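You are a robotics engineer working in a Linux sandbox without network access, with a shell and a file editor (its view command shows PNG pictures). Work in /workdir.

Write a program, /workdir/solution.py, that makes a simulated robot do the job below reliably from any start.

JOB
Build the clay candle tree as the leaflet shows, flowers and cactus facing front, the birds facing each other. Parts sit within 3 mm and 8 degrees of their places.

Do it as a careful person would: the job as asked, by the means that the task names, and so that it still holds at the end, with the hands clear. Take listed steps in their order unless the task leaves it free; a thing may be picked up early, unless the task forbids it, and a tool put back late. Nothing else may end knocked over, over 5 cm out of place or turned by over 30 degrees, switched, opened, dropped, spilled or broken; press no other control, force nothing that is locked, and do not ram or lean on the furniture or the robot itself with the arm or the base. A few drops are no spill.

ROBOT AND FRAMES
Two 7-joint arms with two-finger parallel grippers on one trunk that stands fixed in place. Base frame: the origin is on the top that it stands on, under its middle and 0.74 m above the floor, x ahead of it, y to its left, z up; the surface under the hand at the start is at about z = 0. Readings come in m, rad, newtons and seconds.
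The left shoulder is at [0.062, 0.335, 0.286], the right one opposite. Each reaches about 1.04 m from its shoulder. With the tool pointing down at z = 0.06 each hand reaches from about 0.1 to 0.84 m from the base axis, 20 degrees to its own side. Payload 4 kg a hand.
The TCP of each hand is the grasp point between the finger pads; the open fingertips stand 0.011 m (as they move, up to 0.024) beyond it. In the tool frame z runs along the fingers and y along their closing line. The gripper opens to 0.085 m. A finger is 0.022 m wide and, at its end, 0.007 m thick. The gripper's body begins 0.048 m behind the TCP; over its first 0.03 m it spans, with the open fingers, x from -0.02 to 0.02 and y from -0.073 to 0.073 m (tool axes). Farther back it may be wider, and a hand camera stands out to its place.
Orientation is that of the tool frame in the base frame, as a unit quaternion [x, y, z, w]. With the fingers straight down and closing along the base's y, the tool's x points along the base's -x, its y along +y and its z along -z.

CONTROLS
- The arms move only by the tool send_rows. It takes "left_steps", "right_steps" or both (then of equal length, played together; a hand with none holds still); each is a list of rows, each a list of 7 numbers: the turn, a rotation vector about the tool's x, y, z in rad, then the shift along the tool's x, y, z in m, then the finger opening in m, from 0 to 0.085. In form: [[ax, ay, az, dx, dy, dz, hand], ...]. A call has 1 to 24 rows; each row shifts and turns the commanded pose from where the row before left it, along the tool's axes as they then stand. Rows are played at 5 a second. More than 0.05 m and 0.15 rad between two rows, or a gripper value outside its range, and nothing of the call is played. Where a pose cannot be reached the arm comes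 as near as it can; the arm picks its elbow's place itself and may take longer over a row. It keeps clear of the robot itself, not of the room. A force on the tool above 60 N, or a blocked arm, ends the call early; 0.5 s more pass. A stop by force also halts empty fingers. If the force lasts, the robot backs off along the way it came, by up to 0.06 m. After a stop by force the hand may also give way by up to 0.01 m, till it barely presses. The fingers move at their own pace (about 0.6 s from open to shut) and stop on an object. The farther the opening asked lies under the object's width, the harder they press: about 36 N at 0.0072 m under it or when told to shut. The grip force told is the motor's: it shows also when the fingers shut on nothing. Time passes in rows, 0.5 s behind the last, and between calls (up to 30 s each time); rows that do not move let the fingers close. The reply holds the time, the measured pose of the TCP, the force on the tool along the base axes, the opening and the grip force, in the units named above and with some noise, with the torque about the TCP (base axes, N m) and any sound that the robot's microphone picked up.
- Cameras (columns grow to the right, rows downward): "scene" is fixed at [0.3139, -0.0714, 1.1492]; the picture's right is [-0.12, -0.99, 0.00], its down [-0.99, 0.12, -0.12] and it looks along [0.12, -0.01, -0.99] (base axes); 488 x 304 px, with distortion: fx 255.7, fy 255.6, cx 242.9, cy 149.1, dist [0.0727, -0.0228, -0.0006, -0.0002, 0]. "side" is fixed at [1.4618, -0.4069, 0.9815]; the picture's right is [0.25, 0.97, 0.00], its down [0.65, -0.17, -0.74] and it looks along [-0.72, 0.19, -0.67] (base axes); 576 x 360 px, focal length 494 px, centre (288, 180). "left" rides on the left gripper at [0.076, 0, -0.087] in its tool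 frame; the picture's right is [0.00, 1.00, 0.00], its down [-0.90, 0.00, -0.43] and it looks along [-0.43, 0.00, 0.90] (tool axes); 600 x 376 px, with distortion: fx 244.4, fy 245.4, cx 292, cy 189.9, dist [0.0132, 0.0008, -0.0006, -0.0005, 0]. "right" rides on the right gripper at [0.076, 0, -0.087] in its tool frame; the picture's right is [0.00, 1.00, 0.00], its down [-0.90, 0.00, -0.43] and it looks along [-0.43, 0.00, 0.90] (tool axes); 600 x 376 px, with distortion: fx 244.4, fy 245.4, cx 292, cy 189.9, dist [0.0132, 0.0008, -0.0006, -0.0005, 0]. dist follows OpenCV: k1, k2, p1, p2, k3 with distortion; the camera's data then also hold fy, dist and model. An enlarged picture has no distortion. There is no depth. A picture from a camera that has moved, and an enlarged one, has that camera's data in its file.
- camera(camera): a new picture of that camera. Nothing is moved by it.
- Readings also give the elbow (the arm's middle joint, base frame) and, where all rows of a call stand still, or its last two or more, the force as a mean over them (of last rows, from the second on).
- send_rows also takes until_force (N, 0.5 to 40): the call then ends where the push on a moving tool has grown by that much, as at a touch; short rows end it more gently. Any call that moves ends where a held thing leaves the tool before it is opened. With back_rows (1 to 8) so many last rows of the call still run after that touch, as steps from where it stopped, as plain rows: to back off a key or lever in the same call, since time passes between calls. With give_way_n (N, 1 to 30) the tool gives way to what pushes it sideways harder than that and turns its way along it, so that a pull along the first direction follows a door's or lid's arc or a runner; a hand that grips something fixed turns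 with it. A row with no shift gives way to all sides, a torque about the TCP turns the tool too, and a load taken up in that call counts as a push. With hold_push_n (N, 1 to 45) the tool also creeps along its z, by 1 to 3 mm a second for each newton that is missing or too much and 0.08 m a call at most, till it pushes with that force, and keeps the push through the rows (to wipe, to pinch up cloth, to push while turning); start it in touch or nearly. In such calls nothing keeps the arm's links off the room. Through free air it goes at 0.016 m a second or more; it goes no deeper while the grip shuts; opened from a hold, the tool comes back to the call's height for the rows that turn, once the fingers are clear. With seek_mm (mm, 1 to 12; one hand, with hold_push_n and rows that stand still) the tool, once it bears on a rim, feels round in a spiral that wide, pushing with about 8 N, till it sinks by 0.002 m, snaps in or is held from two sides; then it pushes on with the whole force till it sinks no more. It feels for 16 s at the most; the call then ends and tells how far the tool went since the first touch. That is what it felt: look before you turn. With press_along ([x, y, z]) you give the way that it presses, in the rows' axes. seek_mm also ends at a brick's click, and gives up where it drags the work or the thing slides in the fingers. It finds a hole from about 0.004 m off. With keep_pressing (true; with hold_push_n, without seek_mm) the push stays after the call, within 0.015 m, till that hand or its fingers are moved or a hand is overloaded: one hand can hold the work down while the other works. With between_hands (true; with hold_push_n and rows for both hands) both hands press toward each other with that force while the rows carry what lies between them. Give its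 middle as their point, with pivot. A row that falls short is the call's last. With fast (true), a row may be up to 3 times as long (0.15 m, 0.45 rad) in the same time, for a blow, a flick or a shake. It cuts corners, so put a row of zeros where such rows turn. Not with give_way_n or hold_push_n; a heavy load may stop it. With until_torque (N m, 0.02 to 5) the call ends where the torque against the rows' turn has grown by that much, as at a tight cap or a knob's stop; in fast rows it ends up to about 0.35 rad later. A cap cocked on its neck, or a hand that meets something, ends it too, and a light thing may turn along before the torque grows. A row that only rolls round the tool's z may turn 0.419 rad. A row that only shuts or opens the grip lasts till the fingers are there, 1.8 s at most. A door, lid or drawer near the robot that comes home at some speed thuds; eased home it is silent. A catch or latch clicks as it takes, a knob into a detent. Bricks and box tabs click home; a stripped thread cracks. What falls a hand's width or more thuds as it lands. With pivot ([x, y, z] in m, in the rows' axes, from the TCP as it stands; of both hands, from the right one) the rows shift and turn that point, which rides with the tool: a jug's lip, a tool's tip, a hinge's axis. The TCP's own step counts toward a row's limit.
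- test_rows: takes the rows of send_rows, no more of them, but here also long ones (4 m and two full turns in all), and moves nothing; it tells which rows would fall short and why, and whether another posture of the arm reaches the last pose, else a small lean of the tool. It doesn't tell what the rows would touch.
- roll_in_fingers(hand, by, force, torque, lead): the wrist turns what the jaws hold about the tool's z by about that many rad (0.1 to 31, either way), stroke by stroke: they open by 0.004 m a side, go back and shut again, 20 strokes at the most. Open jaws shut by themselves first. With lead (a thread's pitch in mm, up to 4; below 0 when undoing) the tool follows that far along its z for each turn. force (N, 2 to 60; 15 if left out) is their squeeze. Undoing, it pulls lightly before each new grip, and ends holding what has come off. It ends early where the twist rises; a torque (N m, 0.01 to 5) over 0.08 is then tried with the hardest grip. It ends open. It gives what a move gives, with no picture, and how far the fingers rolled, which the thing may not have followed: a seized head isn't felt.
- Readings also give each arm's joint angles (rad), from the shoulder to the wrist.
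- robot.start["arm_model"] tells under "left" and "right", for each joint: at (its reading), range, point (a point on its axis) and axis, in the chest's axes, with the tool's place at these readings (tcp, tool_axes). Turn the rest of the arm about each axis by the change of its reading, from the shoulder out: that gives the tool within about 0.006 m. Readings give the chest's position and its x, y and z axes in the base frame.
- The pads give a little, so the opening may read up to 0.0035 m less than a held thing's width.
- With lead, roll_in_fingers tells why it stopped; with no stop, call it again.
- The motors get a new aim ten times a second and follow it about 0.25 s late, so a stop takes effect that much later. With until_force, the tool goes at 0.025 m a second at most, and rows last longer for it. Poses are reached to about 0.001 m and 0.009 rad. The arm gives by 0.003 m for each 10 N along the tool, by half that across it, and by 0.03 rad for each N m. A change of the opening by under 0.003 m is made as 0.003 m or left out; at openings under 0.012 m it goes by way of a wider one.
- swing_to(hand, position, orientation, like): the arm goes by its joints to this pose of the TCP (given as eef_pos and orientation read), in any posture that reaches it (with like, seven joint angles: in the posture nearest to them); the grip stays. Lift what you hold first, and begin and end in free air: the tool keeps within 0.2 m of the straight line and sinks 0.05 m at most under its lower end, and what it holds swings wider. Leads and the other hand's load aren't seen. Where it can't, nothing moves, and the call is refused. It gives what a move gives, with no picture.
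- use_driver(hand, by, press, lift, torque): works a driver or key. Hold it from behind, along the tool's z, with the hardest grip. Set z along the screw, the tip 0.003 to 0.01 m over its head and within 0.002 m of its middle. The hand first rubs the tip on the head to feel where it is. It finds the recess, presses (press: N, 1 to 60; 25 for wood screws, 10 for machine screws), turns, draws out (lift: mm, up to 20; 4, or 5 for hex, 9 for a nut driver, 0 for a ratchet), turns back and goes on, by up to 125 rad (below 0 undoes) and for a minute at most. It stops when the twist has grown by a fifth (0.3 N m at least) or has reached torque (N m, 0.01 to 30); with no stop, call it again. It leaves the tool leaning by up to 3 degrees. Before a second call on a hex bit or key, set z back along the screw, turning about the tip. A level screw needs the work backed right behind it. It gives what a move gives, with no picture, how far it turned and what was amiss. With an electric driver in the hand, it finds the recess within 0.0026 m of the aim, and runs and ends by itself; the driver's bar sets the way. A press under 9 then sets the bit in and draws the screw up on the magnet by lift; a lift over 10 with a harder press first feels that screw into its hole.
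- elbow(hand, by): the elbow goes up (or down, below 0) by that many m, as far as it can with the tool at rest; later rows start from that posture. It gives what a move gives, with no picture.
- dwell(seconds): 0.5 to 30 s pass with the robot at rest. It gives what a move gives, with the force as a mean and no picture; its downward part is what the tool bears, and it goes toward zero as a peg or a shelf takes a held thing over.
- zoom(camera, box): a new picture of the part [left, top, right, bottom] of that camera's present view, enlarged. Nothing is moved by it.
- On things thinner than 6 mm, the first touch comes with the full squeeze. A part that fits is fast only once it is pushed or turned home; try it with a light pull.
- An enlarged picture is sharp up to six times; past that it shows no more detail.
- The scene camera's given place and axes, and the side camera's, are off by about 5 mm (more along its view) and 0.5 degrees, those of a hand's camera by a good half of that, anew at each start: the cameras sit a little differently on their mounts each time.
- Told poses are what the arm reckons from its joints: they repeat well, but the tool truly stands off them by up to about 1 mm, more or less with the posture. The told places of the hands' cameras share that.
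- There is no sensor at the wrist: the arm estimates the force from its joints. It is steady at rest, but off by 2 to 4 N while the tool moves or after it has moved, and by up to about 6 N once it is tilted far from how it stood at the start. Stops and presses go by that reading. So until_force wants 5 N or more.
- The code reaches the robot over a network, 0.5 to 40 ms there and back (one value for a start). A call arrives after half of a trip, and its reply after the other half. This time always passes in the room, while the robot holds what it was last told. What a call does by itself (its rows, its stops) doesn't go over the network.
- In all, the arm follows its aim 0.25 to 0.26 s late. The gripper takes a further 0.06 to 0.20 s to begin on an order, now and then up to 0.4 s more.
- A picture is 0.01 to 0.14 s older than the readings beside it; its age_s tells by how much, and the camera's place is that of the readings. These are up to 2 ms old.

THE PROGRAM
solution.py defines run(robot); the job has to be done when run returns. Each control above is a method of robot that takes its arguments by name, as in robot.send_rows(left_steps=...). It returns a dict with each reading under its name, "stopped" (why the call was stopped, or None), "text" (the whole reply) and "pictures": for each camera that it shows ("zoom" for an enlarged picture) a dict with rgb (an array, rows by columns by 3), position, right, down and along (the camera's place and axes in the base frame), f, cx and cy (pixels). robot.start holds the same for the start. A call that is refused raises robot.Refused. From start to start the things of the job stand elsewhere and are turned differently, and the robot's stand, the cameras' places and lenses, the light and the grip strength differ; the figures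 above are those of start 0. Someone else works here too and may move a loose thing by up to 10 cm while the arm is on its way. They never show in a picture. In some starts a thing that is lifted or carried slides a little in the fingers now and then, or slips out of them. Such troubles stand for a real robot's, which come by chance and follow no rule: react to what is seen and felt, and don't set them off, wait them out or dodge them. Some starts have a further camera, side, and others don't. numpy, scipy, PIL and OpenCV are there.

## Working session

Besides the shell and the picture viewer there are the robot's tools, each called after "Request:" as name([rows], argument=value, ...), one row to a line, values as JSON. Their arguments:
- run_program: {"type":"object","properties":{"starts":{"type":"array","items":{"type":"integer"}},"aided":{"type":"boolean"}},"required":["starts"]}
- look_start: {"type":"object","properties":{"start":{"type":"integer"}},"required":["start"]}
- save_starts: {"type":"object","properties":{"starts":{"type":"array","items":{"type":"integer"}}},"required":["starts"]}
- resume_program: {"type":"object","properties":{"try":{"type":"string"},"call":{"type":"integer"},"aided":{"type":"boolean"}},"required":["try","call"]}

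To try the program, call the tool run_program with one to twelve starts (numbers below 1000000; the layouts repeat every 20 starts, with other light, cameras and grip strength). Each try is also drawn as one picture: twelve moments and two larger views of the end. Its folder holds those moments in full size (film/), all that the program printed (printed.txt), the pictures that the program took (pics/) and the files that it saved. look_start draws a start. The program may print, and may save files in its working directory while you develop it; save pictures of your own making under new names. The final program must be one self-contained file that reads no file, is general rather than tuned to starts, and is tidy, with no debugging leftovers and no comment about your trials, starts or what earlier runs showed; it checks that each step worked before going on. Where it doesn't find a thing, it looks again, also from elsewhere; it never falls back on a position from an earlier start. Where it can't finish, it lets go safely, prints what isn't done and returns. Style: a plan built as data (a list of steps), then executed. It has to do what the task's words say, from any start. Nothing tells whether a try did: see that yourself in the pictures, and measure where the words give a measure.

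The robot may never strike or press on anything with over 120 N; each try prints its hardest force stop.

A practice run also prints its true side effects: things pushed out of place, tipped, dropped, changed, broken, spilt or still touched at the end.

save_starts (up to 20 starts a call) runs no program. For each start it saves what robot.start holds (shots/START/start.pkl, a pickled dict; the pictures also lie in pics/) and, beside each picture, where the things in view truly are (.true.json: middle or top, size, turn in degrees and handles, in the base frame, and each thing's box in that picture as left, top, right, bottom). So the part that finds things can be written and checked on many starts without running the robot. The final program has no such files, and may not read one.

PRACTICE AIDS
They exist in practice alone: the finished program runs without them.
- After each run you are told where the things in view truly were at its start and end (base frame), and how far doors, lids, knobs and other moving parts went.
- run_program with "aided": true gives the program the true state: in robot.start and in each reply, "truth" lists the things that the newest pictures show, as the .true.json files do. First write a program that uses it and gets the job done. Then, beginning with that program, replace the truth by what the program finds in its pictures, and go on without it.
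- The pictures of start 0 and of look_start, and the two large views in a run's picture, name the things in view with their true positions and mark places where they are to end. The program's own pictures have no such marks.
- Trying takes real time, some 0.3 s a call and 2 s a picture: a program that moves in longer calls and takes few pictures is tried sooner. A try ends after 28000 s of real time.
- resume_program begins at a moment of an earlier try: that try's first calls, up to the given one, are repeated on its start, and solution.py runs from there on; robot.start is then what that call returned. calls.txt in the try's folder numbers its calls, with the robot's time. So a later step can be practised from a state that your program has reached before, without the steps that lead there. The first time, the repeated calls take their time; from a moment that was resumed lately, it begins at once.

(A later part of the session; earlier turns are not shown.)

```bash
cd /workdir && cat src/20_kit.py src/40_measure.py
```

```text
# ---------------------------------------------------------------- the kit (mm)

PIN_HEIGHT, HUB_HEIGHT, TALL_BEAD_HEIGHT, SHORT_BEAD_HEIGHT = 13, 26, 42, 22
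DISC_TOP, TRUNK_TOP, STACK_TOP, ROD_TOP = 23, 76, 192, 205
CUP_TOP, CUP_FLOOR = 36, 22
FRONT_PIN, SIDE_PIN = (0, -61, DISC_TOP), (43.1, -43.1, DISC_TOP)
INNER_SEAT, MIDDLE_SEAT, OUTER_SEAT, BIRD_SEAT = (56, 0, 21), (102, 0, 27), (152, 0, 44), (74, 0, 36)


def left(place):
    return (-place[0], *place[1:])


def pin(at):
    return lathe(BLACK, [(0, 2.5), (9.6, 2.5), (PIN_HEIGHT, 1.2)], at)


def collar(colour):
    return lathe(colour, [(0, 9), (0.6, 9.85), (13, 9.85), (17.2, 9.2)])


def hub(colour, height):
    body = lathe(colour, [(0, 15), (3.2, 18.8), (height - 3.2, 18.8), (height, 15)])
    return body + box(SHADE, (0, 0, height / 2), (4.35, 4.35, height / 2 + 0.02))


def hole_corners(height):
    return [corner for half in (3.2, 3.7, 4.1) for corner in grid([-half, half], [-half, half], [height])]


def foot():
    return (lathe(BLUE, [(0, 78.5), (3, 82.7), (12.6, 84.1), (DISC_TOP, 79.6)])
            + lathe(WHITE, [(DISC_TOP, 34), (36.5, 23), (60, 18), (TRUNK_TOP, 21)])
            + box(BLACK, (0, 0, 131), (4, 4, 56.5)) + box(BLACK, (0, 0, 189.5), (3.1, 3.1, 2.3))
            + pin((0, 0, STACK_TOP)) + pin(FRONT_PIN) + pin(SIDE_PIN) + pin(left(SIDE_PIN)))


def bough(*seats):
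    branch, joint = [], (12, 0, 10)
    for x, _, top in seats:
        knee = (x, 0, top - 13)
        branch += cone(WHITE, joint, knee, 8.5, 8.5) + ball(WHITE, knee, 8.5)
        branch += lathe(GREEN, [(-5, 10.8), (-0.5, 10.9), (0, 10.4)], (x, 0, top)) + pin((x, 0, top))
        joint = knee
    return hub(WHITE, HUB_HEIGHT) + both_ways(branch)


def flower(colour):
    petal, head = ball(colour, (11.6, 0, 0), (6.2, 3.9, 4.6)), ball(WHITE, (0, 0, 0), (6.8, 6.1, 6.8))
    for angle in np.arange(22.5, 360, 45):
        head += turned(petal, pose(turn=(0, angle * DEG, 0)))
    return collar(GREEN) + turned(head, pose(UP * 32 * MM))


def cactus():
    branch = ball(GREEN, (11, 0, 48), (10.3, 3.8, 7.3), 60) + ball(PINK, (16.7, 0, 58.3), 3.2)
    return collar(ORANGE) + ball(GREEN, (0, 0, 30), (11.7, 4.8, 15.8)) + both_ways(branch)


def pineapple():
    return (collar(GREEN) + ball(ORANGE, (0, 0, 29.2), (12.4, 12.4, 14.1))
            + lathe(GREEN, [(40, 3.1), (50, 7.8), (53.7, 2.5)]))


def bird():
    wings = [ball(WHITE, (-2, y, 26), (10.4, 2.3, 5.4), -9.5)[0] for y in (-8.6, 8.6)]
    return (collar(ORANGE) + ball(BLUE, (0, 0, 25), (17.6, 9.3, 9.5), 12) + wings
            + ball(BLUE, (13, 0, 37.9), 7.2) + cone(YELLOW, (20, 0, 38), (26.3, 0, 38), 2.5, 0.2)
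            + ball(PINK, (-20, 0, 32), (11.7, 7, 2.8), -41))


def cup():
    return (lathe(YELLOW, [(0, 9), (0.6, 9.85), (14, 9.85), (20, 20.9), (23, 21)])
            + lathe(YELLOW, [(21, 13.5), (CUP_TOP, 14.4)])
            + lathe(SHADE, [(CUP_TOP - 1, 10.2), (CUP_TOP + 0.02, 10.7)]))


def candle():
    return (lathe(RED, [(0, 7.2), (3, 8.75), (56, 8.85), (59.8, 4.2)])
            + lathe(WHITE, [(59.8, 0.6), (65, 0.6)]))


# The pads close on `width` and reach down to `low`, along one of `directions` (degrees).
Grip = namedtuple("Grip", "low width directions")
ALL_ROUND, ACROSS, LENGTHWISE = range(0, 360, 15), (90, 270), (0, 180)
NEARLY_ACROSS = (75, 90, 105, 255, 270, 285)
ROUGHLY_ACROSS = NEARLY_ACROSS + (60, 120, 240, 300)

# On a fallen part the pads close on `width` at `place`, with their middles nearer to its top by `shift`,
# at one of `angles` to the way that it fell (degrees).
Waist = namedtuple("Waist", "place width shift angles", defaults=[0, ACROSS])


def tipped(points, heading, lean):
    """The pose of a part that lies on the table, fallen by `lean` toward `heading` (degrees)."""
    turn = pose(turn=(0, lean * DEG, 0)) @ yawed(-heading * DEG)
    return raised(turn, -apply(turn, points)[:, 2].min())


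class Kind:
    """A sort of part, which looks the same in `symmetry` turns (0: in all).

    It is spotted by patches of `colour` at `marks`; where its outline is round, dark `keys` show
    its turn. It is built in with the first of its `grips`; a second gets it out of a tight spot.
    It can fall over in the ways of `falls`, and is then taken at one of its `waists`.
    From a lean of `steady` it still rocks back upright.
    """

    def __init__(self, name, solids, symmetry, colour, marks, grips=(), waists=(), falls=(), keys=()):
        self.name, self.solids, self.symmetry, self.colour = name, solids, symmetry, colour
        self.marks, self.keys = np.array(marks) * MM, np.array(keys) * MM
        self.grips, self.waists = grips, waists
        self.points = surface_points(solids, 2.5 * MM)
        self.height, self.has_front = self.points[:, 2].max(), symmetry in (1, 2)
        self.falls = [tipped(self.points, *fall) for fall in falls]
        sole = self.points[self.points[:, 2] < 0.1 * MM]
        self.steady = min(np.arctan2(sole[:, 0].max(), self.points[:, 2].mean()), UPRIGHT) / 2

    def nearest_alike(self, frame, wanted):
        """Of the poses that cannot be told from `frame`, the one nearest to `wanted`."""
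        turn = yaw_of(inverse(frame) @ wanted)
        return frame @ yawed(turn - (wrap(turn, 2 * np.pi / self.symmetry) if self.symmetry else 0))


def bough_kind(name, seats, waists, leans):
    return Kind(name, bough(*seats), 2, GREEN, [*map(left, seats), *seats],
                [Grip(5, 38, ROUGHLY_ACROSS)], waists, [(90, lean) for lean in leans])


def bead_kind(name, colour, height, low):
    return Kind(name, hub(colour, height), 4, colour, [(0, 0, height / 2)],
                [Grip(low, 38, ALL_ROUND)], [Waist((0, 0, height / 2 + 6), 38)], [(90, 90)],
                hole_corners(height))


def flower_kind(name, colour):
    return Kind(name, flower(colour), 2, colour, [(0, 0, 34)],
                [Grip(2.5, 20, NEARLY_ACROSS), Grip(18, 34, LENGTHWISE)],
                [Waist((0, 0, 32), 34, -5), Waist((0, 0, 12), 20, 8), COLLAR], [(90, 99), (0, 78)])


COLLAR = Waist((0, 0, 12), 20, -7)
FOOT = Kind("foot", foot(), 1, BLUE, [(0, 0, 18)],
            keys=[at + UP * z for at in (FRONT_PIN, SIDE_PIN, left(SIDE_PIN)) for z in (2, 6, 10)])
LONG_BOUGH = bough_kind("long bough", [INNER_SEAT, MIDDLE_SEAT, OUTER_SEAT],
                        [Waist((0, 0, 24), 37, 9.5)], (90, 114))
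SHORT_BOUGH = bough_kind("short bough", [BIRD_SEAT],
                         [Waist((x, 0, 34), 22, 9) for x in (-74, 74)]
                         + [Waist((x, 0, 15), 18, 0, LENGTHWISE) for x in (-36, 36)], (90, 127.5))
TALL_BEAD = bead_kind("tall bead", PINK, TALL_BEAD_HEIGHT, 18)
SHORT_BEAD = bead_kind("short bead", GREEN, SHORT_BEAD_HEIGHT, 3)
YELLOW_FLOWER = flower_kind("yellow flower", YELLOW)
PINK_FLOWER = flower_kind("pink flower", PINK)
CACTUS = Kind("cactus", cactus(), 2, GREEN, [(0, 0, 40)],
              [Grip(2.5, 20, NEARLY_ACROSS), Grip(37, 39, LENGTHWISE)],
              [Waist((0, 0, 30), 23, -5), COLLAR], [(90, 100)])
PINEAPPLE = Kind("pineapple", pineapple(), 0, ORANGE, [(0, 0, 29)],
                 [Grip(16, 25, ALL_ROUND)], [Waist((0, 0, 29), 25)], [(90, 85)])
BIRD = Kind("bird", bird(), 1, BLUE, [(5, 0, 29)],
            [Grip(2.5, 20, ACROSS), Grip(24, 55, LENGTHWISE)],
            [Waist((0, 0, 38), 55, -2), COLLAR], [(86, 93), (274, 93)])
CUP = Kind("cup", cup(), 0, YELLOW, [(0, 0, 24)],
           [Grip(25, 28, ALL_ROUND)], [Waist((0, 0, 21.5), 42)], [(90, 60), (90, 117), (90, 180)])
CANDLE = Kind("candle", candle(), 0, RED, [(0, 0, 30)],
              [Grip(28, 18, ALL_ROUND)], [Waist((0, 0, 34), 18)], [(90, 90)])
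BOUGHS = (LONG_BOUGH, SHORT_BOUGH)


# ---------------------------------------------------------------- the plan

# A part of `kind` goes on the earlier part `base`, at `place` (mm) and `turn` (degrees) in that
# part's frame, sliding down by `depth` (mm). The foot's front is its -y.
Step = namedtuple("Step", "name kind base place turn depth")


def on_pin(name, kind, base, place, turn=0):
    return Step(name, kind, base, place, turn, PIN_HEIGHT)


def on_rod(name, kind, height):
    return Step(name, kind, "foot", (0, 0, height), 0, ROD_TOP - height)


def in_cup(name, base):
    return Step(name, CANDLE, base, (0, 0, CUP_FLOOR), 0, CUP_TOP - CUP_FLOOR)


PLAN = [
    on_pin("cactus", CACTUS, "foot", FRONT_PIN),
    on_pin("left pineapple", PINEAPPLE, "foot", left(SIDE_PIN)),
    on_pin("right pineapple", PINEAPPLE, "foot", SIDE_PIN),
    on_rod("long bough", LONG_BOUGH, TRUNK_TOP),
    on_pin("left yellow flower", YELLOW_FLOWER, "long bough", left(INNER_SEAT)),
    on_pin("right yellow flower", YELLOW_FLOWER, "long bough", INNER_SEAT),
    on_pin("left pink flower", PINK_FLOWER, "long bough", left(MIDDLE_SEAT)),
    on_pin("right pink flower", PINK_FLOWER, "long bough", MIDDLE_SEAT),
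    on_rod("tall bead", TALL_BEAD, TRUNK_TOP + HUB_HEIGHT),
    on_rod("short bough", SHORT_BOUGH, TRUNK_TOP + HUB_HEIGHT + TALL_BEAD_HEIGHT),
    on_rod("short bead", SHORT_BEAD, STACK_TOP - SHORT_BEAD_HEIGHT),
    on_pin("left bird", BIRD, "short bough", left(BIRD_SEAT)),
    on_pin("right bird", BIRD, "short bough", BIRD_SEAT, 180),
    on_rod("top cup", CUP, STACK_TOP),
    on_pin("left cup", CUP, "long bough", left(OUTER_SEAT)),
    on_pin("right cup", CUP, "long bough", OUTER_SEAT),
    in_cup("top candle", "top cup"),
    in_cup("left candle", "left cup"),
    in_cup("right candle", "right cup"),
]
KIT = Counter([FOOT] + [step.kind for step in PLAN])


# ---------------------------------------------------------------- the robot and the fixtures (mm)

def fingertip(opening):
    """How far the fingertips stand beyond the TCP; they swing on links 57.5 mm long."""
    return np.sqrt(57.5 ** 2 - (opening / 2 - 5.7) ** 2) - 33


def pad_corners(opening):
    return grid([-11, 11], [-opening / 2, opening / 2], [fingertip(opening)]) * MM


def pads(opening, colour):
    return both_ways(box(colour, (0, opening / 2 + 3.75, fingertip(opening) - 18.75), (11, 3.75, 18.75)))


def hand_solids(opening):
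    """The gripper and its camera in the tool frame, beginning with the two pads."""
    inside, tip = opening / 2, fingertip(opening)
    finger = (box(UNKNOWN, (0, inside + 10, tip - 26), (8, 4, 19.5))
              + box(UNKNOWN, (0, inside + 10, tip - 46), (19, 8, 8))
              + box(UNKNOWN, (0, inside + 19, tip - 51), (14, 13, 7)))
    for x in (-13, 0, 13):
        knuckle = (x * 0.5, 59 + opening / 17, -69 - opening / 4.3)
        finger += (cone(UNKNOWN, (x, inside + 7, tip - 46), (x, 13, -78), 6, 6)
                   + cone(UNKNOWN, (x * 0.5, inside + 26, tip - 51), knuckle, 7, 7)
                   + ball(UNKNOWN, knuckle, 7) + cone(UNKNOWN, knuckle, (0, 30, -85), 7, 7))
    return (pads(opening, UNKNOWN) + both_ways(finger) + box(UNKNOWN, (0, 0, -76), (18, 41, 28))
            + lathe(UNKNOWN, [(-250, 42), (-140, 40), (-98, 38)])
            + box(UNKNOWN, (-42, 0, -103), (14, 20, 21)) + box(UNKNOWN, (81, 0, -99), (19, 16, 18))
            + box(UNKNOWN, (55, 0, -114), (22, 14, 10)) + box(UNKNOWN, (50, 0, -155), (26, 46, 16)))


@functools.cache
def hand_points(opening, spacing):
    return surface_points(hand_solids(opening), spacing * MM)


OPENING_PLAY, LEAST_WIDTH, LOOSE_HEIGHT = 13, 8 * MM, 68 * MM
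MAST = (lathe(UNKNOWN, [(0, 53), (35, 53), (45, 46), (90, 36)]) + box(UNKNOWN, (-23, 0, 96), (96, 27, 9))
        + lathe(UNKNOWN, [(85, 36), (120, 30)], (-85, 0, 0))
        + cone(UNKNOWN, (-2, 0, 100), (-165, 0, 720), 22, 25) + ball(UNKNOWN, (-140, 0, 810), 110))
TABLE_SIZE = np.array([1295, 725]) * MM
LEAFLET_SIZE, LEAFLET_SLOPE = np.array([421, 302]), 61.5 * DEG
LEAFLET_FACE = pose(turn=(LEAFLET_SLOPE, 0, 0))
LEAFLET = (turned(box(UNKNOWN, (0, 153, -4), (218, 160, 11)), LEAFLET_FACE)
           + box(UNKNOWN, (0, 145, 100), (200, 40, 100)))


# ---------------------------------------------------------------- measuring

def freedom(frame, shifts, turns):
    """Rows of (shift, turn) in the base frame: likely errors (mm, degrees) along frame's axes."""
    rows = np.diag(np.r_[np.multiply(shifts, MM), np.multiply(turns, DEG)])
    return (rows @ np.kron(np.eye(2), frame[:3, :3].T))[rows.any(1)]


def nudged(frame, twist):
    return pose(frame[:3, 3] + twist[:3], pose(turn=twist[3:])[:3, :3] @ frame[:3, :3])


FIXED = np.zeros((0, 6))
SLIDE_COST = 0.015
Fit = namedtuple("Fit", "pose agreement length mount mount_free")


def refine(views, solids, guess, free, others=(), reaches=(4, 2, 1), mount_free=FIXED):
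    """Moves a part from `guess` till its outline lies on the edges in the views.

    `free` says how the part may be off, and `mount_free` how the camera may be. Edges are
    sought within each of `reaches` (mm) in turn. The result tells what share of the outline
    agrees with the pictures, the outline's length, and how the camera may still be off.
    """
    count = len(free)
    state = np.zeros(count + len(mount_free) + 1)

    def standing():
        mount = nudged(np.eye(4), state[count:-1] @ mount_free)
        return nudged(guess, state[:count] @ free), mount

    for reach in reaches:
        frame, mount = standing()
        drawn = [(view, outline(view.moved(mount), turned(solids, frame), others)) for view in views]
        drawn = [(view, edges, apply(inverse(frame), edges.points)) for view, edges in drawn if edges]
        for _ in range(3):
            frame, mount = standing()
            normal, pull, agreeing = np.eye(len(state)), -state, np.full(2, (0, 1e-9))
            for view, edges, points in drawn:
                view, points = view.moved(mount), apply(frame, points)
                local = view.local(points)
                scale = view.focal / np.median(local[:, 2]) * MM
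                span = max(2, int(reach * scale))
                offset, plain = find_edges(view, edges, view.project(points), span, int(2.5 + 0.4 * scale))
                slope = np.c_[edges.normals, -(edges.normals * local[:, :2]).sum(1) / local[:, 2]]
                slope *= view.focal / local[:, 2:]
                in_base = slope @ view.frame[:3, :3].T
                by_part = np.c_[in_base, np.cross(points - frame[:3, 3], in_base)] @ free.T
                by_mount = -np.c_[slope, np.cross(local, slope)] @ mount_free.T
                noise = np.hypot(0.5, 0.15 * scale)
                rows = np.c_[by_part, by_mount, np.full(len(points), noise)]
                offset = offset - state[-1] * noise
                weight = plain / (1 + (offset / (span / 3 + 0.3)) ** 2)
                weight *= min(edges.length / 15, 50) / len(points) / noise ** 2
                normal += (rows * weight[:, None]).T @ rows
                pull += rows.T @ (weight * offset)
                close = (plain > 0.3) & (np.abs(offset) < np.hypot(1, 0.5 * scale))
                agreeing += np.multiply(edges.length, (close.mean(), 1))
            state += np.linalg.solve(normal, pull)
    frame, mount = standing()
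    doubt = np.linalg.cholesky(np.linalg.inv(normal)[count:-1, count:-1])
    return Fit(frame, agreeing[0] / agreeing[1], agreeing[1], mount, doubt.T @ mount_free)


Match = namedtuple("Match", "score visible pose")


def likeness(view, shares, kind, frame, reach):
    """How well a part covers its colours in the picture, once slid by up to `reach` to suit.

    The UNKNOWN share marks the pixels that tell nothing.
    """
    solids = turned(kind.solids, frame)
    window = view.window(corners_of(solids), 900 + len(kind.points) // 2, whole=True)
    if window is None:
        return Match(0, 0, frame)
    colours = np.array([solid.colour for solid in solids] + [UNKNOWN])[render(window, solids)[1]]
    vivid, body = colours < WHITE, colours != UNKNOWN
    around = (cv2.dilate(body.astype(np.uint8), np.ones((7, 7))) > 0) & ~body
    if not vivid.any():
        return Match(0, 0, frame)
    slides = grid(*[np.linspace(-reach, reach, 9)] * 2, [0])
    middle = apply(frame, kind.marks.mean(0))
    moves = view.project(middle + slides) - view.project(middle)

    def shares_at(mask, channel):
        pixels = view.project(window.eye + window.rays(np.argwhere(mask)[:, ::-1] + 0.5))
        x, y = np.clip(pixels + moves[:, None], 0, view.size - 1).astype(int).transpose(2, 0, 1)
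        return shares[y, x, channel].sum(1)

    expected = vivid.sum() - shares_at(vivid, UNKNOWN)
    agreeing = shares_at(vivid, colours[vivid])
    spilt = sum(shares_at(around, colour) for colour in np.unique(colours[vivid]))
    scores = agreeing / (np.maximum(expected, 0.6 * vivid.sum()) + spilt)
    white = colours == WHITE
    if white.sum() > vivid.sum():
        intruding = shares_at(white, kind.colour) / vivid.sum()
        light = shares_at(white, LIGHT) / (white.sum() - shares_at(white, UNKNOWN) + 1)
        scores = scores * ramp(light, 0, 0.4) + 0.1 - 0.5 * intruding
    best = (scores - 0.2 * np.linalg.norm(slides, axis=1)).argmax()
    return Match(scores[best], expected[len(slides) // 2] / vivid.sum(), shifted(frame, slides[best]))


def patches(view, shares, colour):
    """The middle pixels of the patches of a colour that are large enough to be part of a part."""
    _, _, sizes, middles = cv2.connectedComponentsWithStats((shares[..., colour] > 0.4).astype(np.uint8))
    middles = middles[1:] + 0.5
    depth = view.local(view.on_level(middles, 0.02))[:, 2]
    return middles[sizes[1:, cv2.CC_STAT_AREA] * (depth / view.focal) ** 2 > (6 * MM) ** 2]


def guesses(view, middles, kind, rest):
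    """Poses of a part resting like `rest` that would put its marks on these patches."""
    marks = apply(rest, kind.marks)
    spots = np.array([view.on_level(middles, mark[2]) for mark in marks])

    def frame_for(turn, mark, spot):
        return shifted(yawed(turn) @ rest, spot - apply(yawed(turn), mark))

    if len(marks) == 1:
        count = 16 if kind is BIRD or 0.1 < lean_of(rest) < 3 else 8 if kind.symmetry == 2 else 1
        return [frame_for(turn * np.pi / 8, marks[0], spot) for spot in spots[0] for turn in range(count)]
    frames = []
    for one, other in itertools.combinations(range(len(marks)), 2):
        span = (marks[other] - marks[one]) @ (1, 1j, 0)
        spans = (spots[other] - spots[one][:, None]) @ (1, 1j, 0)
        for first, second in np.argwhere((np.abs(np.abs(spans) - abs(span)) < 0.01) & (abs(span) > 0.14)):
            frames.append(frame_for(np.angle(spans[first, second] / span), (marks[one] + marks[other]) / 2,
                                    (spots[one, first] + spots[other, second]) / 2))
    misses = [np.linalg.norm(spots - apply(frame, marks)[:, None], axis=2).min(1) for frame in frames]
    return [frames[number] for number in np.argsort([np.minimum(miss, 0.015).sum() for miss in misses])[:12]]


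def keyed_turn(views, kind, frame):
    """Turns a part whose outline is round till its dark keys lie on dark spots of the views."""
    frames = [frame @ yawed(turn) for turn in np.arange(-np.pi, np.pi, 2 * DEG) / kind.symmetry]
    keys = np.array([apply(candidate, kind.keys) for candidate in frames])
    return frames[sum(view.sample(view.project(keys)).sum((1, 2)) for view in views).argmin()]


def grain_of(view, blur):
    """The direction of the edges in a picture, as doubled angles; of length 1 where they are plain."""
    tone = cv2.GaussianBlur(np.sqrt(view.rgb / view.grey).astype(np.float32), (0, 0), blur)
    down, right = np.gradient(tone * blur, axis=(0, 1))
    xx, yy, xy = ((a * b).sum(2) for a, b in ((right, right), (down, down), (right, down)))
    return np.dstack([xx - yy, 2 * xy]) / (xx + yy + 0.015 ** 2)[..., None]


def slide_between(before, now, solids, centre, free):
    """How a part has moved before a hand's camera: the twist about `centre` that carries its
    edges in one view onto those in the other, and how alike they then are.

    The solids stand as in `before`, and `free` says how they may move.
    """
    now = View(before.frame, now.focal, now.centre, now.size, now.rgb, now.grey)
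    depth, which = render(before, solids + before.robot)
    own = (which >= 0) & (which < len(solids))
    scale = before.focal / np.median(depth[own]) * MM
    rim = np.ones((int(scale) + 3,) * 2)
    depth = cv2.erode(np.where(own, depth, 9), rim)
    usable = (depth < 9) & ~before.blank() & (cv2.dilate(np.uint8(which >= len(solids)), rim) == 0)
    chance, best = np.random.default_rng(0), np.zeros((1, len(free)))
    middle, spread = best[0], 1.5 * np.eye(len(free))
    for blur in (0.8, 0.5, 0.3, 0.15):
        old, new = (grain_of(view, max(blur * scale, 1)) for view in (before, now))
        rows, columns = np.nonzero(usable & (np.linalg.norm(old, axis=2) > 0.6))
        rows, columns = (numbers[::len(rows) // 700 + 1] for numbers in (rows, columns))
        if len(rows) < 20:
            return np.zeros(6), 0
        points = before.eye + before.rays(np.c_[columns, rows] + 0.5) * depth[rows, columns, None]
        for _ in range(4):
            states = np.r_[best[:3], 0 * best[:1], chance.multivariate_normal(middle, spread, 300)]
            twists = (states @ free)[:, None]
            moved = points + twists[..., :3] + np.cross(twists[..., 3:], points - centre)
            likeness = ((now.sample(now.project(moved), new) * old[rows, columns]).sum((1, 2))
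                        / (old[rows, columns] ** 2).sum())
            order = np.argsort(SLIDE_COST * np.abs(states).sum(1) - likeness)[:25]
            best = states[order]
            middle, spread = best[:8].mean(0), 1.3 * np.cov(best.T) + 1e-3 * np.eye(len(free))
    return best[0] @ free, likeness[order[0]]
```

```bash
cd /workdir && cat runs/033_start142/printed.txt && sed -n 285,345p runs/033_start142/calls.txt | cut -c1-170 && ls runs/033_start142/pics | tail -50 | tr '\n' ' ' && cat dev/t51.py && cat dev/replay2.py && cat dev/resume.py && cat dev/hooks.py
```

```text
setback: the tall bead is not where it was
setback: the part slipped out
solution.py:392: RuntimeWarning: invalid value encountered in sqrt
  return np.sqrt(57.5 ** 2 - (opening / 2 - 5.7) ** 2) - 33
setback: the short bough is not where it was
setback: the short bough is not where it was
setback: no short bough is to be seen
setback: no short bough is to be seen
setback: no short bough is to be seen
setback: no short bough is to be seen
setback: the short bough is not where it was
setback: the short bough is not where it was
setback: no short bough is to be seen
setback: no short bough is to be seen
not done: short bough, short bead, left bird, right bird, top cup, left cup, right cup, top candle, left candle, right candle
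285 473.8 s send_rows
286 478.3 s send_rows
287 478.3 s zoom
288 479.7 s send_rows
289 481.6 s send_rows
290 481.6 s zoom
291 489.4 s swing_to
292 495.1 s swing_to
293 498.4 s swing_to
294 506.1 s swing_to
295 507.0 s send_rows
296 507.0 s camera
297 507.3 s zoom
298 508.4 s send_rows
299 511.7 s send_rows
300 513.1 s send_rows
301 513.1 s zoom
302 514.5 s send_rows
303 517.3 s swing_to
304 521.9 s swing_to
305 521.9 s camera
306 522.8 s zoom
307 528.3 s swing_to
308 529.4 s send_rows
309 529.5 s camera
310 529.8 s zoom
311 532.8 s swing_to
312 535.4 s swing_to
313 535.4 s camera
314 538.3 s swing_to
315 541.5 s swing_to
316 541.5 s camera
317 542.2 s zoom
318 547.2 s swing_to
319 547.2 s camera
320 547.5 s zoom
321 555.0 s swing_to
322 555.0 s camera
323 560.0 s swing_to
324 560.0 s camera
325 560.5 s zoom
326 569.1 s swing_to
327 569.2 s camera
328 571.6 s swing_to
329 571.6 s camera
330 574.9 s swing_to
331 577.5 s swing_to
332 577.6 s camera
333 581.0 s swing_to
334 583.7 s swing_to
335 583.7 s camera
336 588.0 s swing_to
337 588.1 s camera
338 588.6 s zoom
339 594.8 s swing_to
340 594.8 s camera
341 598.7 s swing_to
342 601.7 s swing_to
343 601.7 s camera
344 606.4 s swing_to
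345 606.4 s camera
477_right.json 477_right.png 478_zoom.json 478_zoom.png 480_right.json 480_right.png 481_zoom.json 481_zoom.png 484_right.json 484_right.png 486_right.json 486_right.png 487_zoom.json 487_zoom.png 490_left.json 490_left.png 491_zoom.json 491_zoom.png 494_left.json 494_left.png 497_left.json 497_left.png 500_right.json 500_right.png 503_right.json 503_right.png 504_zoom.json 504_zoom.png 507_left.json 507_left.png 510_right.json 510_right.png 517_left.json 517_left.png 518_zoom.json 518_zoom.png 523_right.json 523_right.png 526_left.json 526_left.png 528_right.json 528_right.png 532_right.json 532_right.png 533_zoom.json 533_zoom.png 537_right.json 537_right.png 540_right.json 540_right.png """upright and fallen fits of the tipped cup in 30.129"""
from lib import *
r=rundir('30.129')
calls=[int(l.split()[0]) for l in open(r+'/calls.txt') if l.split()[-1] in('camera','zoom')]
fs=[f for f in sorted(glob.glob(r+'/pics/*.png'),key=lambda f:int(os.path.basename(f).split('_')[0])) if not os.path.basename(f).startswith('000_')]
F=dict(zip(calls,fs))
for c in (398,403,408,413,418,423,428):
    wide=View.of(loadpic(F[c-1]));view=View.of(loadpic(F[c]));view.grey=np.median(view.rgb[:, :60],(0,1))
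    shares=colour_shares(view.rgb,view.grey);middles=patches(view,shares,YELLOW)
    out=[]
    for rest in [np.eye(4)]+CUP.falls:
        m=max([likeness(view,shares,CUP,f,0.006) for f in guesses(view,middles,CUP,rest)],key=lambda m:m.score)
        fit=refine([view],CUP.solids,m.pose,resting_play(CUP,m.pose),(),(6,3,1.5))
        out.append('lean %3.0f like %.2f agree %.2f len %4.0f'%(lean_of(rest)/DEG,m.score,fit.agreement,fit.length))
    print(c,' | '.join(out),fit.pose[:2,3].round(3))
"""replay.py solution run.start : reruns a recorded try offline and dumps the state at each setback"""
import sys,os,pickle,glob
sys.path.insert(0,'/workdir/dev')
import lib
src=open(sys.argv[1]).read()+open('/workdir/dev/state.py').read()
n=sys.argv[2];R=lib.rundir(n);os.makedirs('/tmp/rp'+n,exist_ok=True);os.chdir('/tmp/rp'+n);open('log.txt','w').close()
G={};exec(compile(src,'sol','exec'),G);G['_overlay']=lambda *a:None
class Done(BaseException): pass
class Robot:
    class Refused(Exception): pass
    def __init__(s): s.start=lib.start_of(n);s.it=lib.calls_of(n)
    def __getattr__(s,name):
        def call(**kw):
            try: c,nm,k,rep=next(s.it)
            except StopIteration: raise Done
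            if nm!=name: print('diverged',c,nm,name);raise Done
            if isinstance(rep,str): raise s.Refused(rep)
            if 'file' in rep: rep['pictures']={'zoom' if name=='zoom' else kw['camera']:lib.loadpic(rep['file'])}
            return rep
        return call
B={}
G['_wrap'](G['Body'],'__init__',lambda s,*a:B.update(b=s))
old=G['Setback'].__init__
def sb(self,*a):
    f=f"{R}/state_{G['_ST']['n']}.pkl"
    if not os.path.exists(f): pickle.dump(G['_dump_state'](B['b']),open(f,'wb'))
    old(self,*a)
G['Setback'].__init__=sb
G["_wrap"](G["Builder"],"add",before=lambda s,step: step.name==sys.argv[3] and pickle.dump(G["_dump_state"](s.body),open(f"{R}/state_{sys.argv[4]}.pkl","wb")))
try: G['_run'](G['_Proxy'](Robot()))
except Done: pass
print(n,G['_ST']['n'],sorted(os.path.basename(f) for f in glob.glob(R+'/state_*')))
"""resume.py run n: writes solution.py that goes on from state_n of a run"""
from lib import *
import base64,zlib,subprocess
run,n=sys.argv[1:3]
st=start_of(run)
for p in st['pictures'].values(): p['rgb']=p['rgb']*0
blob=base64.b85encode(zlib.compress(pickle.dumps((st,pickle.load(open(rundir(run)+f'/state_{n}.pkl','rb')))))).decode()
subprocess.run(['/workdir/build.sh'])
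open('/workdir/solution.py','a').write(f'''
import base64 as _b, zlib as _z
_START, _STATE = _pickle.loads(_z.decompress(_b.b85decode({blob!r})))
_binit = Builder.__init__
def _resumed(self, robot):
    robot.start = _START
    _binit(self, robot)
    _load_state(self.body, _STATE)
    _ST["n"] = {int(n.split('_')[0])}
Builder.__init__ = _resumed
Surveyor.get_ready = lambda self: None
''')


# ================= development instrumentation (not part of the final program)
import time as _time, pickle as _pickle, traceback as _tb
_FITS = []
_ST = {"n": 0, "t": 0.0, "pics": 0, "truth": None}
_T0 = _time.process_time()


def _f(x, d=1):
    return np.array2string(np.round(np.asarray(x, float), d), separator=",", suppress_small=True, max_line_width=300).replace(" ", "")


def _log(*a):
    line = f"{_ST['n']:4d} {_ST['t']:6.1f} " + " ".join(str(x) for x in a)
    with open("log.txt", "a") as f:
        f.write(line + "\n")


def _d(a, b):
    c = inverse(a) @ b
    return _f(c[:3, 3] / MM) + _f(turn_vector(c) / DEG)


def _events(old, new):
    if len(old) != len(new) or [t["name"] for t in old] != [t["name"] for t in new]:
        return
    loads = [a.load.middle() for a in _ST.get("arms", []) if a.load]
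    for a, b in zip(old, new):
        d = np.linalg.norm(np.subtract(a["centre"], b["centre"]))
        if (d > 0.004 or abs(a["tilt"] - b["tilt"]) > 5) and not any(np.linalg.norm(m - a["centre"]) < 0.012 for m in loads):
            _log("EVENT", a["name"], _f(np.multiply(a["centre"], 1000), 0), "->", _f(np.multiply(b["centre"], 1000), 0), "yaw", a["yaw"], b["yaw"], "tilt", b["tilt"])


def _true(part):
    pts = part.kind.points
    mid = apply(part.pose, (pts.min(0) + pts.max(0)) / 2 * (part.kind is BIRD, 0, 0) + UP * _HEIGHT.get(part.kind, part.kind.height) / 2)
    t = min(_ST["truth"] or [{"centre": (9, 9, 9)}], key=lambda t: np.linalg.norm(t["centre"] - mid))
    if np.linalg.norm(t["centre"] - mid) > 0.015:
        return "-"
    sym = part.kind.symmetry
    return _f((t["centre"] - mid) / MM) + (" yaw %.1f" % wrap(t["yaw"] - yaw_of(part.pose) / DEG, 360 / sym) if sym else "") + f" tilt {t['tilt']}"


_HEIGHT = {}


class _Proxy:
    def __init__(self, robot):
        self._r, self.start, self.Refused, self.replies = robot, robot.start, robot.Refused, []

    def __getattr__(self, name):
        def call(**kw):
            try:
                r = getattr(self._r, name)(**kw)
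            except self.Refused as e:
                _log("REFUSED", name, str(e)[:200])
                self.replies.append((name, kw, str(e)))
                raise
            _ST["n"] += 1
            _ST["t"] = r.get("t", _ST["t"])
            if r.get("truth"):
                _events(_ST["truth"] or [], r["truth"])
                _ST["truth"] = r["truth"]
            self.replies.append((name, kw, {k: v for k, v in r.items() if k != "pictures"}))
            if r.get("stopped"):
                _log("STOPPED", name, r["stopped"])
            return r
        return call


def _wrap(cls, name, after=None, before=None):
    old = getattr(cls, name)

    def new(self, *a, **k):
        keep = before(self, *a, **k) if before else None
        out = old(self, *a, **k)
        if after:
            after(self, keep, out, *a, **k)
        return out
    setattr(cls, name, new)


def _overlay(view, solids, others, name):
    im = np.ascontiguousarray(view.rgb[..., ::-1].astype(np.uint8))
    e = outline(view, solids, others)
    if e:
        im[:] = (255 * (im / 255.0) ** 0.6).astype(np.uint8)
        px = view.project(e.points)
        sc = view.focal / np.median(view.local(e.points)[:, 2]) * MM
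        off, plain = find_edges(view, e, px, max(2, int(sc)), int(2.5 + 0.4 * sc))
        for (x, y), o, p in zip(px.astype(int), off, plain):
            im[max(y, 0), max(x, 0)] = (0, 255, 255) if p > 0.3 and abs(o) < np.hypot(1, 0.5 * sc) else (0, 0, 255) if p > 0.3 else (255, 0, 0)
    cv2.imwrite(name, im, [cv2.IMWRITE_JPEG_QUALITY, 92])


_refine = refine


def refine(views, solids, guess, free, others=(), reaches=(4, 2, 1), mount_free=np.zeros((0, 6)), **k):
    fit = _refine(views, solids, guess, free, others, reaches, mount_free, **k)
    name = next((kind.name for kind in KIT if kind.solids[0] is solids[0]), "?")
    _log("  fit", name, len(views), "agree %.2f" % fit.agreement, "moved", _d(guess, fit.pose),
         "at", _f(fit.pose[:3, 3] / MM), "yaw %.1f lean %.1f" % (yaw_of(fit.pose) / DEG, lean_of(fit.pose) / DEG),
         *(["mount", _d(np.eye(4), fit.mount)] if len(mount_free) else []))
    _FITS.append((_ST["n"], name, [(v.frame, v.focal, v.centre, v.size, v.grey, [tuple(s) for s in v.robot], getattr(v, "call", None)) for v in views], [tuple(s) for s in solids], guess, free, [tuple(s) for s in others], reaches, fit.pose, fit.agreement))
    if views:
        _overlay(views[-1].moved(fit.mount), turned(solids, fit.pose), others, _ST.get("dir", "") + f"ov_{_ST['n']:04d}_{name.replace(' ', '_')}.jpg")
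    return fit


_wrap(Body, "straight", lambda s, k, out, arm, tool, *a, **kw: _log("  straight", arm.side[0], "%.1f" % (k / MM), "err", _f((arm.tool - tool)[:3, 3] / MM), _f(turn_vector(arm.tool @ inverse(tool)) / DEG), "F", _f(arm.force), kw or ""),
      lambda s, arm, tool, *a, **kw: gap_between(arm.tool, tool)[0])
_wrap(Arm, "read", lambda s, k, out, reply: setattr(s, "force", reply[s.side + "_contact_force"]))
_wrap(Body, "view_of", lambda s, k, out, *a: setattr(out, "call", _ST["n"]))
_wrap(Body, "grip", lambda s, k, out, arm, o: _log("  grip", arm.side[0], o, "->", arm.opening, "drift", _d(k, arm.tool)), lambda s, arm, o: arm.tool)
_wrap(Body, "swing", lambda s, k, out, arm, goal: _log("  swing", arm.side[0], _f(goal, 2), "off %.2f" % np.abs(goal - arm.joints).max(), _f(arm.tool[:3, 3] / MM, 0)))
def _desc(p):
    return f"{p.kind.name.replace(' ', '_')}{_f(p.pose[:2, 3] / MM, 0).replace('.', '')}{p.worth:.2f}" + ("L" if lean_of(p.pose) > 0.3 else "")


def _noticed(s, k, out, *a, **kw):
    old = {p: (kind, at, d) for p, kind, at, d in k}
    news = ["-" + d for p, (_, _, d) in old.items() if p not in s.parts]
    news += [("~" if p in old else "+") + _desc(p) for p in s.parts if p not in old or old[p][0] is not p.kind or np.linalg.norm(old[p][1] - p.pose[:3, 3]) > 0.012]
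    if news:
        _log("  notice", *news)


_wrap(World, "notice", _noticed, lambda s, *a, **kw: [(p, p.kind, p.pose[:3, 3].copy(), _desc(p)) for p in s.parts])
_wrap(Surveyor, "get_ready", lambda s, k, out: _log("READY", len(s.world.parts), *sorted(map(_desc, s.world.parts))))
_wrap(World, "find_furniture", lambda s, k, out, *a: _log("  furniture", _f(s.table[:2, 3] / MM, 0), "%.0f" % (yaw_of(s.table) / DEG), _f(s.leaflet[:2, 3] / MM, 0), "%.0f" % (yaw_of(s.leaflet) / DEG)))
_wrap(Builder, "add", before=lambda s, step: _log("STEP", step.name, "cpu %.0f" % (_time.process_time() - _T0)))
_wrap(Builder, "make_room", before=lambda s, part, f, *k: _log("NOTE make_room", _desc(part), len(k)))
_wrap(Builder, "adjust", before=lambda s, step: _log("NOTE adjust", step.name))
_wrap(Builder, "put_down", before=lambda s, arm, *g: _log("NOTE put_down", arm.load.kind.name, len(g)))
_wrap(Surveyor, "review", before=lambda s: (lambda d: d and _log("NOTE review", *(d if len(d) < 3 else [len(d)])))([p.step.name for p in s.world.built.values() if p.state == DOUBTFUL]))
_wrap(Surveyor, "judge", lambda s, k, out, part, view: _log("  judge", part.step.name, part.state, _d(part.kind.nearest_alike(s.world.seat(part.step), part.pose), part.pose), "sway %.1f" % (gap_between(part.pose, s.world.straightening(part) @ part.pose)[0] / MM), "true", _true(part)))
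_wrap(Surveyor, "bough_yields", lambda s, k, out, arm: out and _log("NOTE bough yields"))
_wrap(World, "miss", before=lambda s, part: _log("NOTE miss", _desc(part)))
_wrap(Surveyor, "calibrate", lambda s, k, out, arm: _log("CALIBRATED", arm.side, _d(k, arm.mount), _f(arm.mount[:3, 3] / MM)), lambda s, arm: arm.mount)
_wrap(Surveyor, "check_load", lambda s, k, out, arm, *a: _log("  in hand", _f(arm.in_hand[:3, 3] / MM), "change", _d(k, arm.in_hand), "true", _true(arm.load), "foot", _true(s.world.built["foot"]), "alike %.2f" % _ST["alike"]), lambda s, arm, *a: arm.in_hand)
_wrap(Builder, "place", lambda s, k, out, arm, step, *a: _log("PLACED", step.name, "true", _true(s.world.built[step.name]), "base", _true(s.world.built[step.base])))
_wrap(Builder, "lower", lambda s, k, out, arm, probe: _log("  lowered", out, probe, "height %.1f" % (apply(inverse(s.world.seat(arm.load.step)), arm.load.pose[:3, 3])[2] / MM)))
_slide_between = slide_between


def slide_between(*a):
    out = _slide_between(*a)
    _ST["alike"] = out[1]
    return out


_wrap(Body, "__init__", lambda s, *a: _ST.update(arms=s.arms))
_init = Setback.__init__


def _setback(self, *a):
    _log("SETBACK", *a)
    _init(self, *a)


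Setback.__init__ = _setback
_run = run


def _attempt(self, action, *arguments):
    def guarded(*a):
        try:
            action(*a)
        except ValueError:
            _log("SETBACK ValueError", _tb.format_exc())
            raise
    return _attempt0(self, guarded, *arguments)


_attempt0, Builder.attempt = Builder.attempt, _attempt


def run(robot):
    proxy = _Proxy(robot)
    try:
        _run(proxy)
    except Exception:
        _log(_tb.format_exc())
        print(_tb.format_exc()[-1500:])
    else:
        print(" " * 3000)
    _log("END cpu %.0f" % (_time.process_time() - _T0))
    _pickle.dump(_FITS, open("fits.pkl", "wb"))
    _pickle.dump(proxy.replies, open("replies.pkl", "wb"))
    _pickle.dump({k: v for k, v in robot.start.items() if k != "pictures"}, open("start.pkl", "wb"))


def _dump_state(body):
    w = body.world
    parts = list(w.parts) + [p for p in w.missed if p not in w.parts]
    def num(p): return None if p is None else parts.index(p) if p in parts else None
    def view(v): return (v.frame, v.focal, v.centre, v.size, v.rgb.astype(np.uint8), v.grey, [tuple(s) for s in v.robot])
    arms = []
    for a in body.arms:
        d = dict(a.__dict__); d["load"] = num(a.load)
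        d["as_taken"] = a.as_taken and a.load and (view(a.as_taken[0]), *a.as_taken[1:])
        arms.append(d)
    return dict(parts=[(p.kind.name, p.pose, p.worth, num(p.base), p.step and p.step.name, p.state) for p in parts], n=len(w.parts),
                built={k: num(p) for k, p in w.built.items()}, missed=[num(p) for p in w.missed], arms=arms,
                world={k: getattr(w, k) for k in ("table", "leaflet", "upset", "tree_astray", "unexplored")},
                lenses={k: (v.frame, v.focal, v.centre, v.size, v.grey) for k, v in body.lenses.items()})


def _load_state(body, s):
    kinds, steps, w = {k.name: k for k in KIT}, {t.name: t for t in PLAN}, body.world
    parts = [Part(kinds[k], f, worth) for k, f, worth, *_ in s["parts"]]
    for p, (_, _, _, base, step, state) in zip(parts, s["parts"]):
        p.base, p.step, p.state = None if base is None else parts[base], steps.get(step), state
    w.parts, w.built, w.missed = parts[:s["n"]], {k: parts[n] for k, n in s["built"].items()}, [parts[n] for n in s["missed"]]
    w.__dict__.update(s["world"])
    for a, d in zip(body.arms, s["arms"]):
        a.__dict__.update(d)
        a.shunned, a.looks = list(a.shunned), list(a.looks)
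        a.load = None if d["load"] is None else parts[d["load"]]
        if d["as_taken"]:
            (fr, fo, c, sz, rgb, g, rob), *rest = d["as_taken"]
            a.as_taken = (View(fr, fo, c, sz, rgb.astype(np.float32), g, [Solid(*q) for q in rob]), *rest)
    for k, (fr, fo, c, sz, g) in s["lenses"].items():
        body.lenses[k] = View(fr, fo, c, sz, None, g)


_wrap(Body, "__init__", lambda s, *a: _ST.update(body=s))
_wrap(Setback, "__init__", lambda s, *a: _pickle.dump(_dump_state(_ST["body"]), open(f"state_{_ST['n']}.pkl", "wb")))
_wrap(Builder, "put_down", before=lambda s, *a: _pickle.dump(_dump_state(_ST["body"]), open(f"state_{_ST['n']}_put.pkl", "wb")))
```

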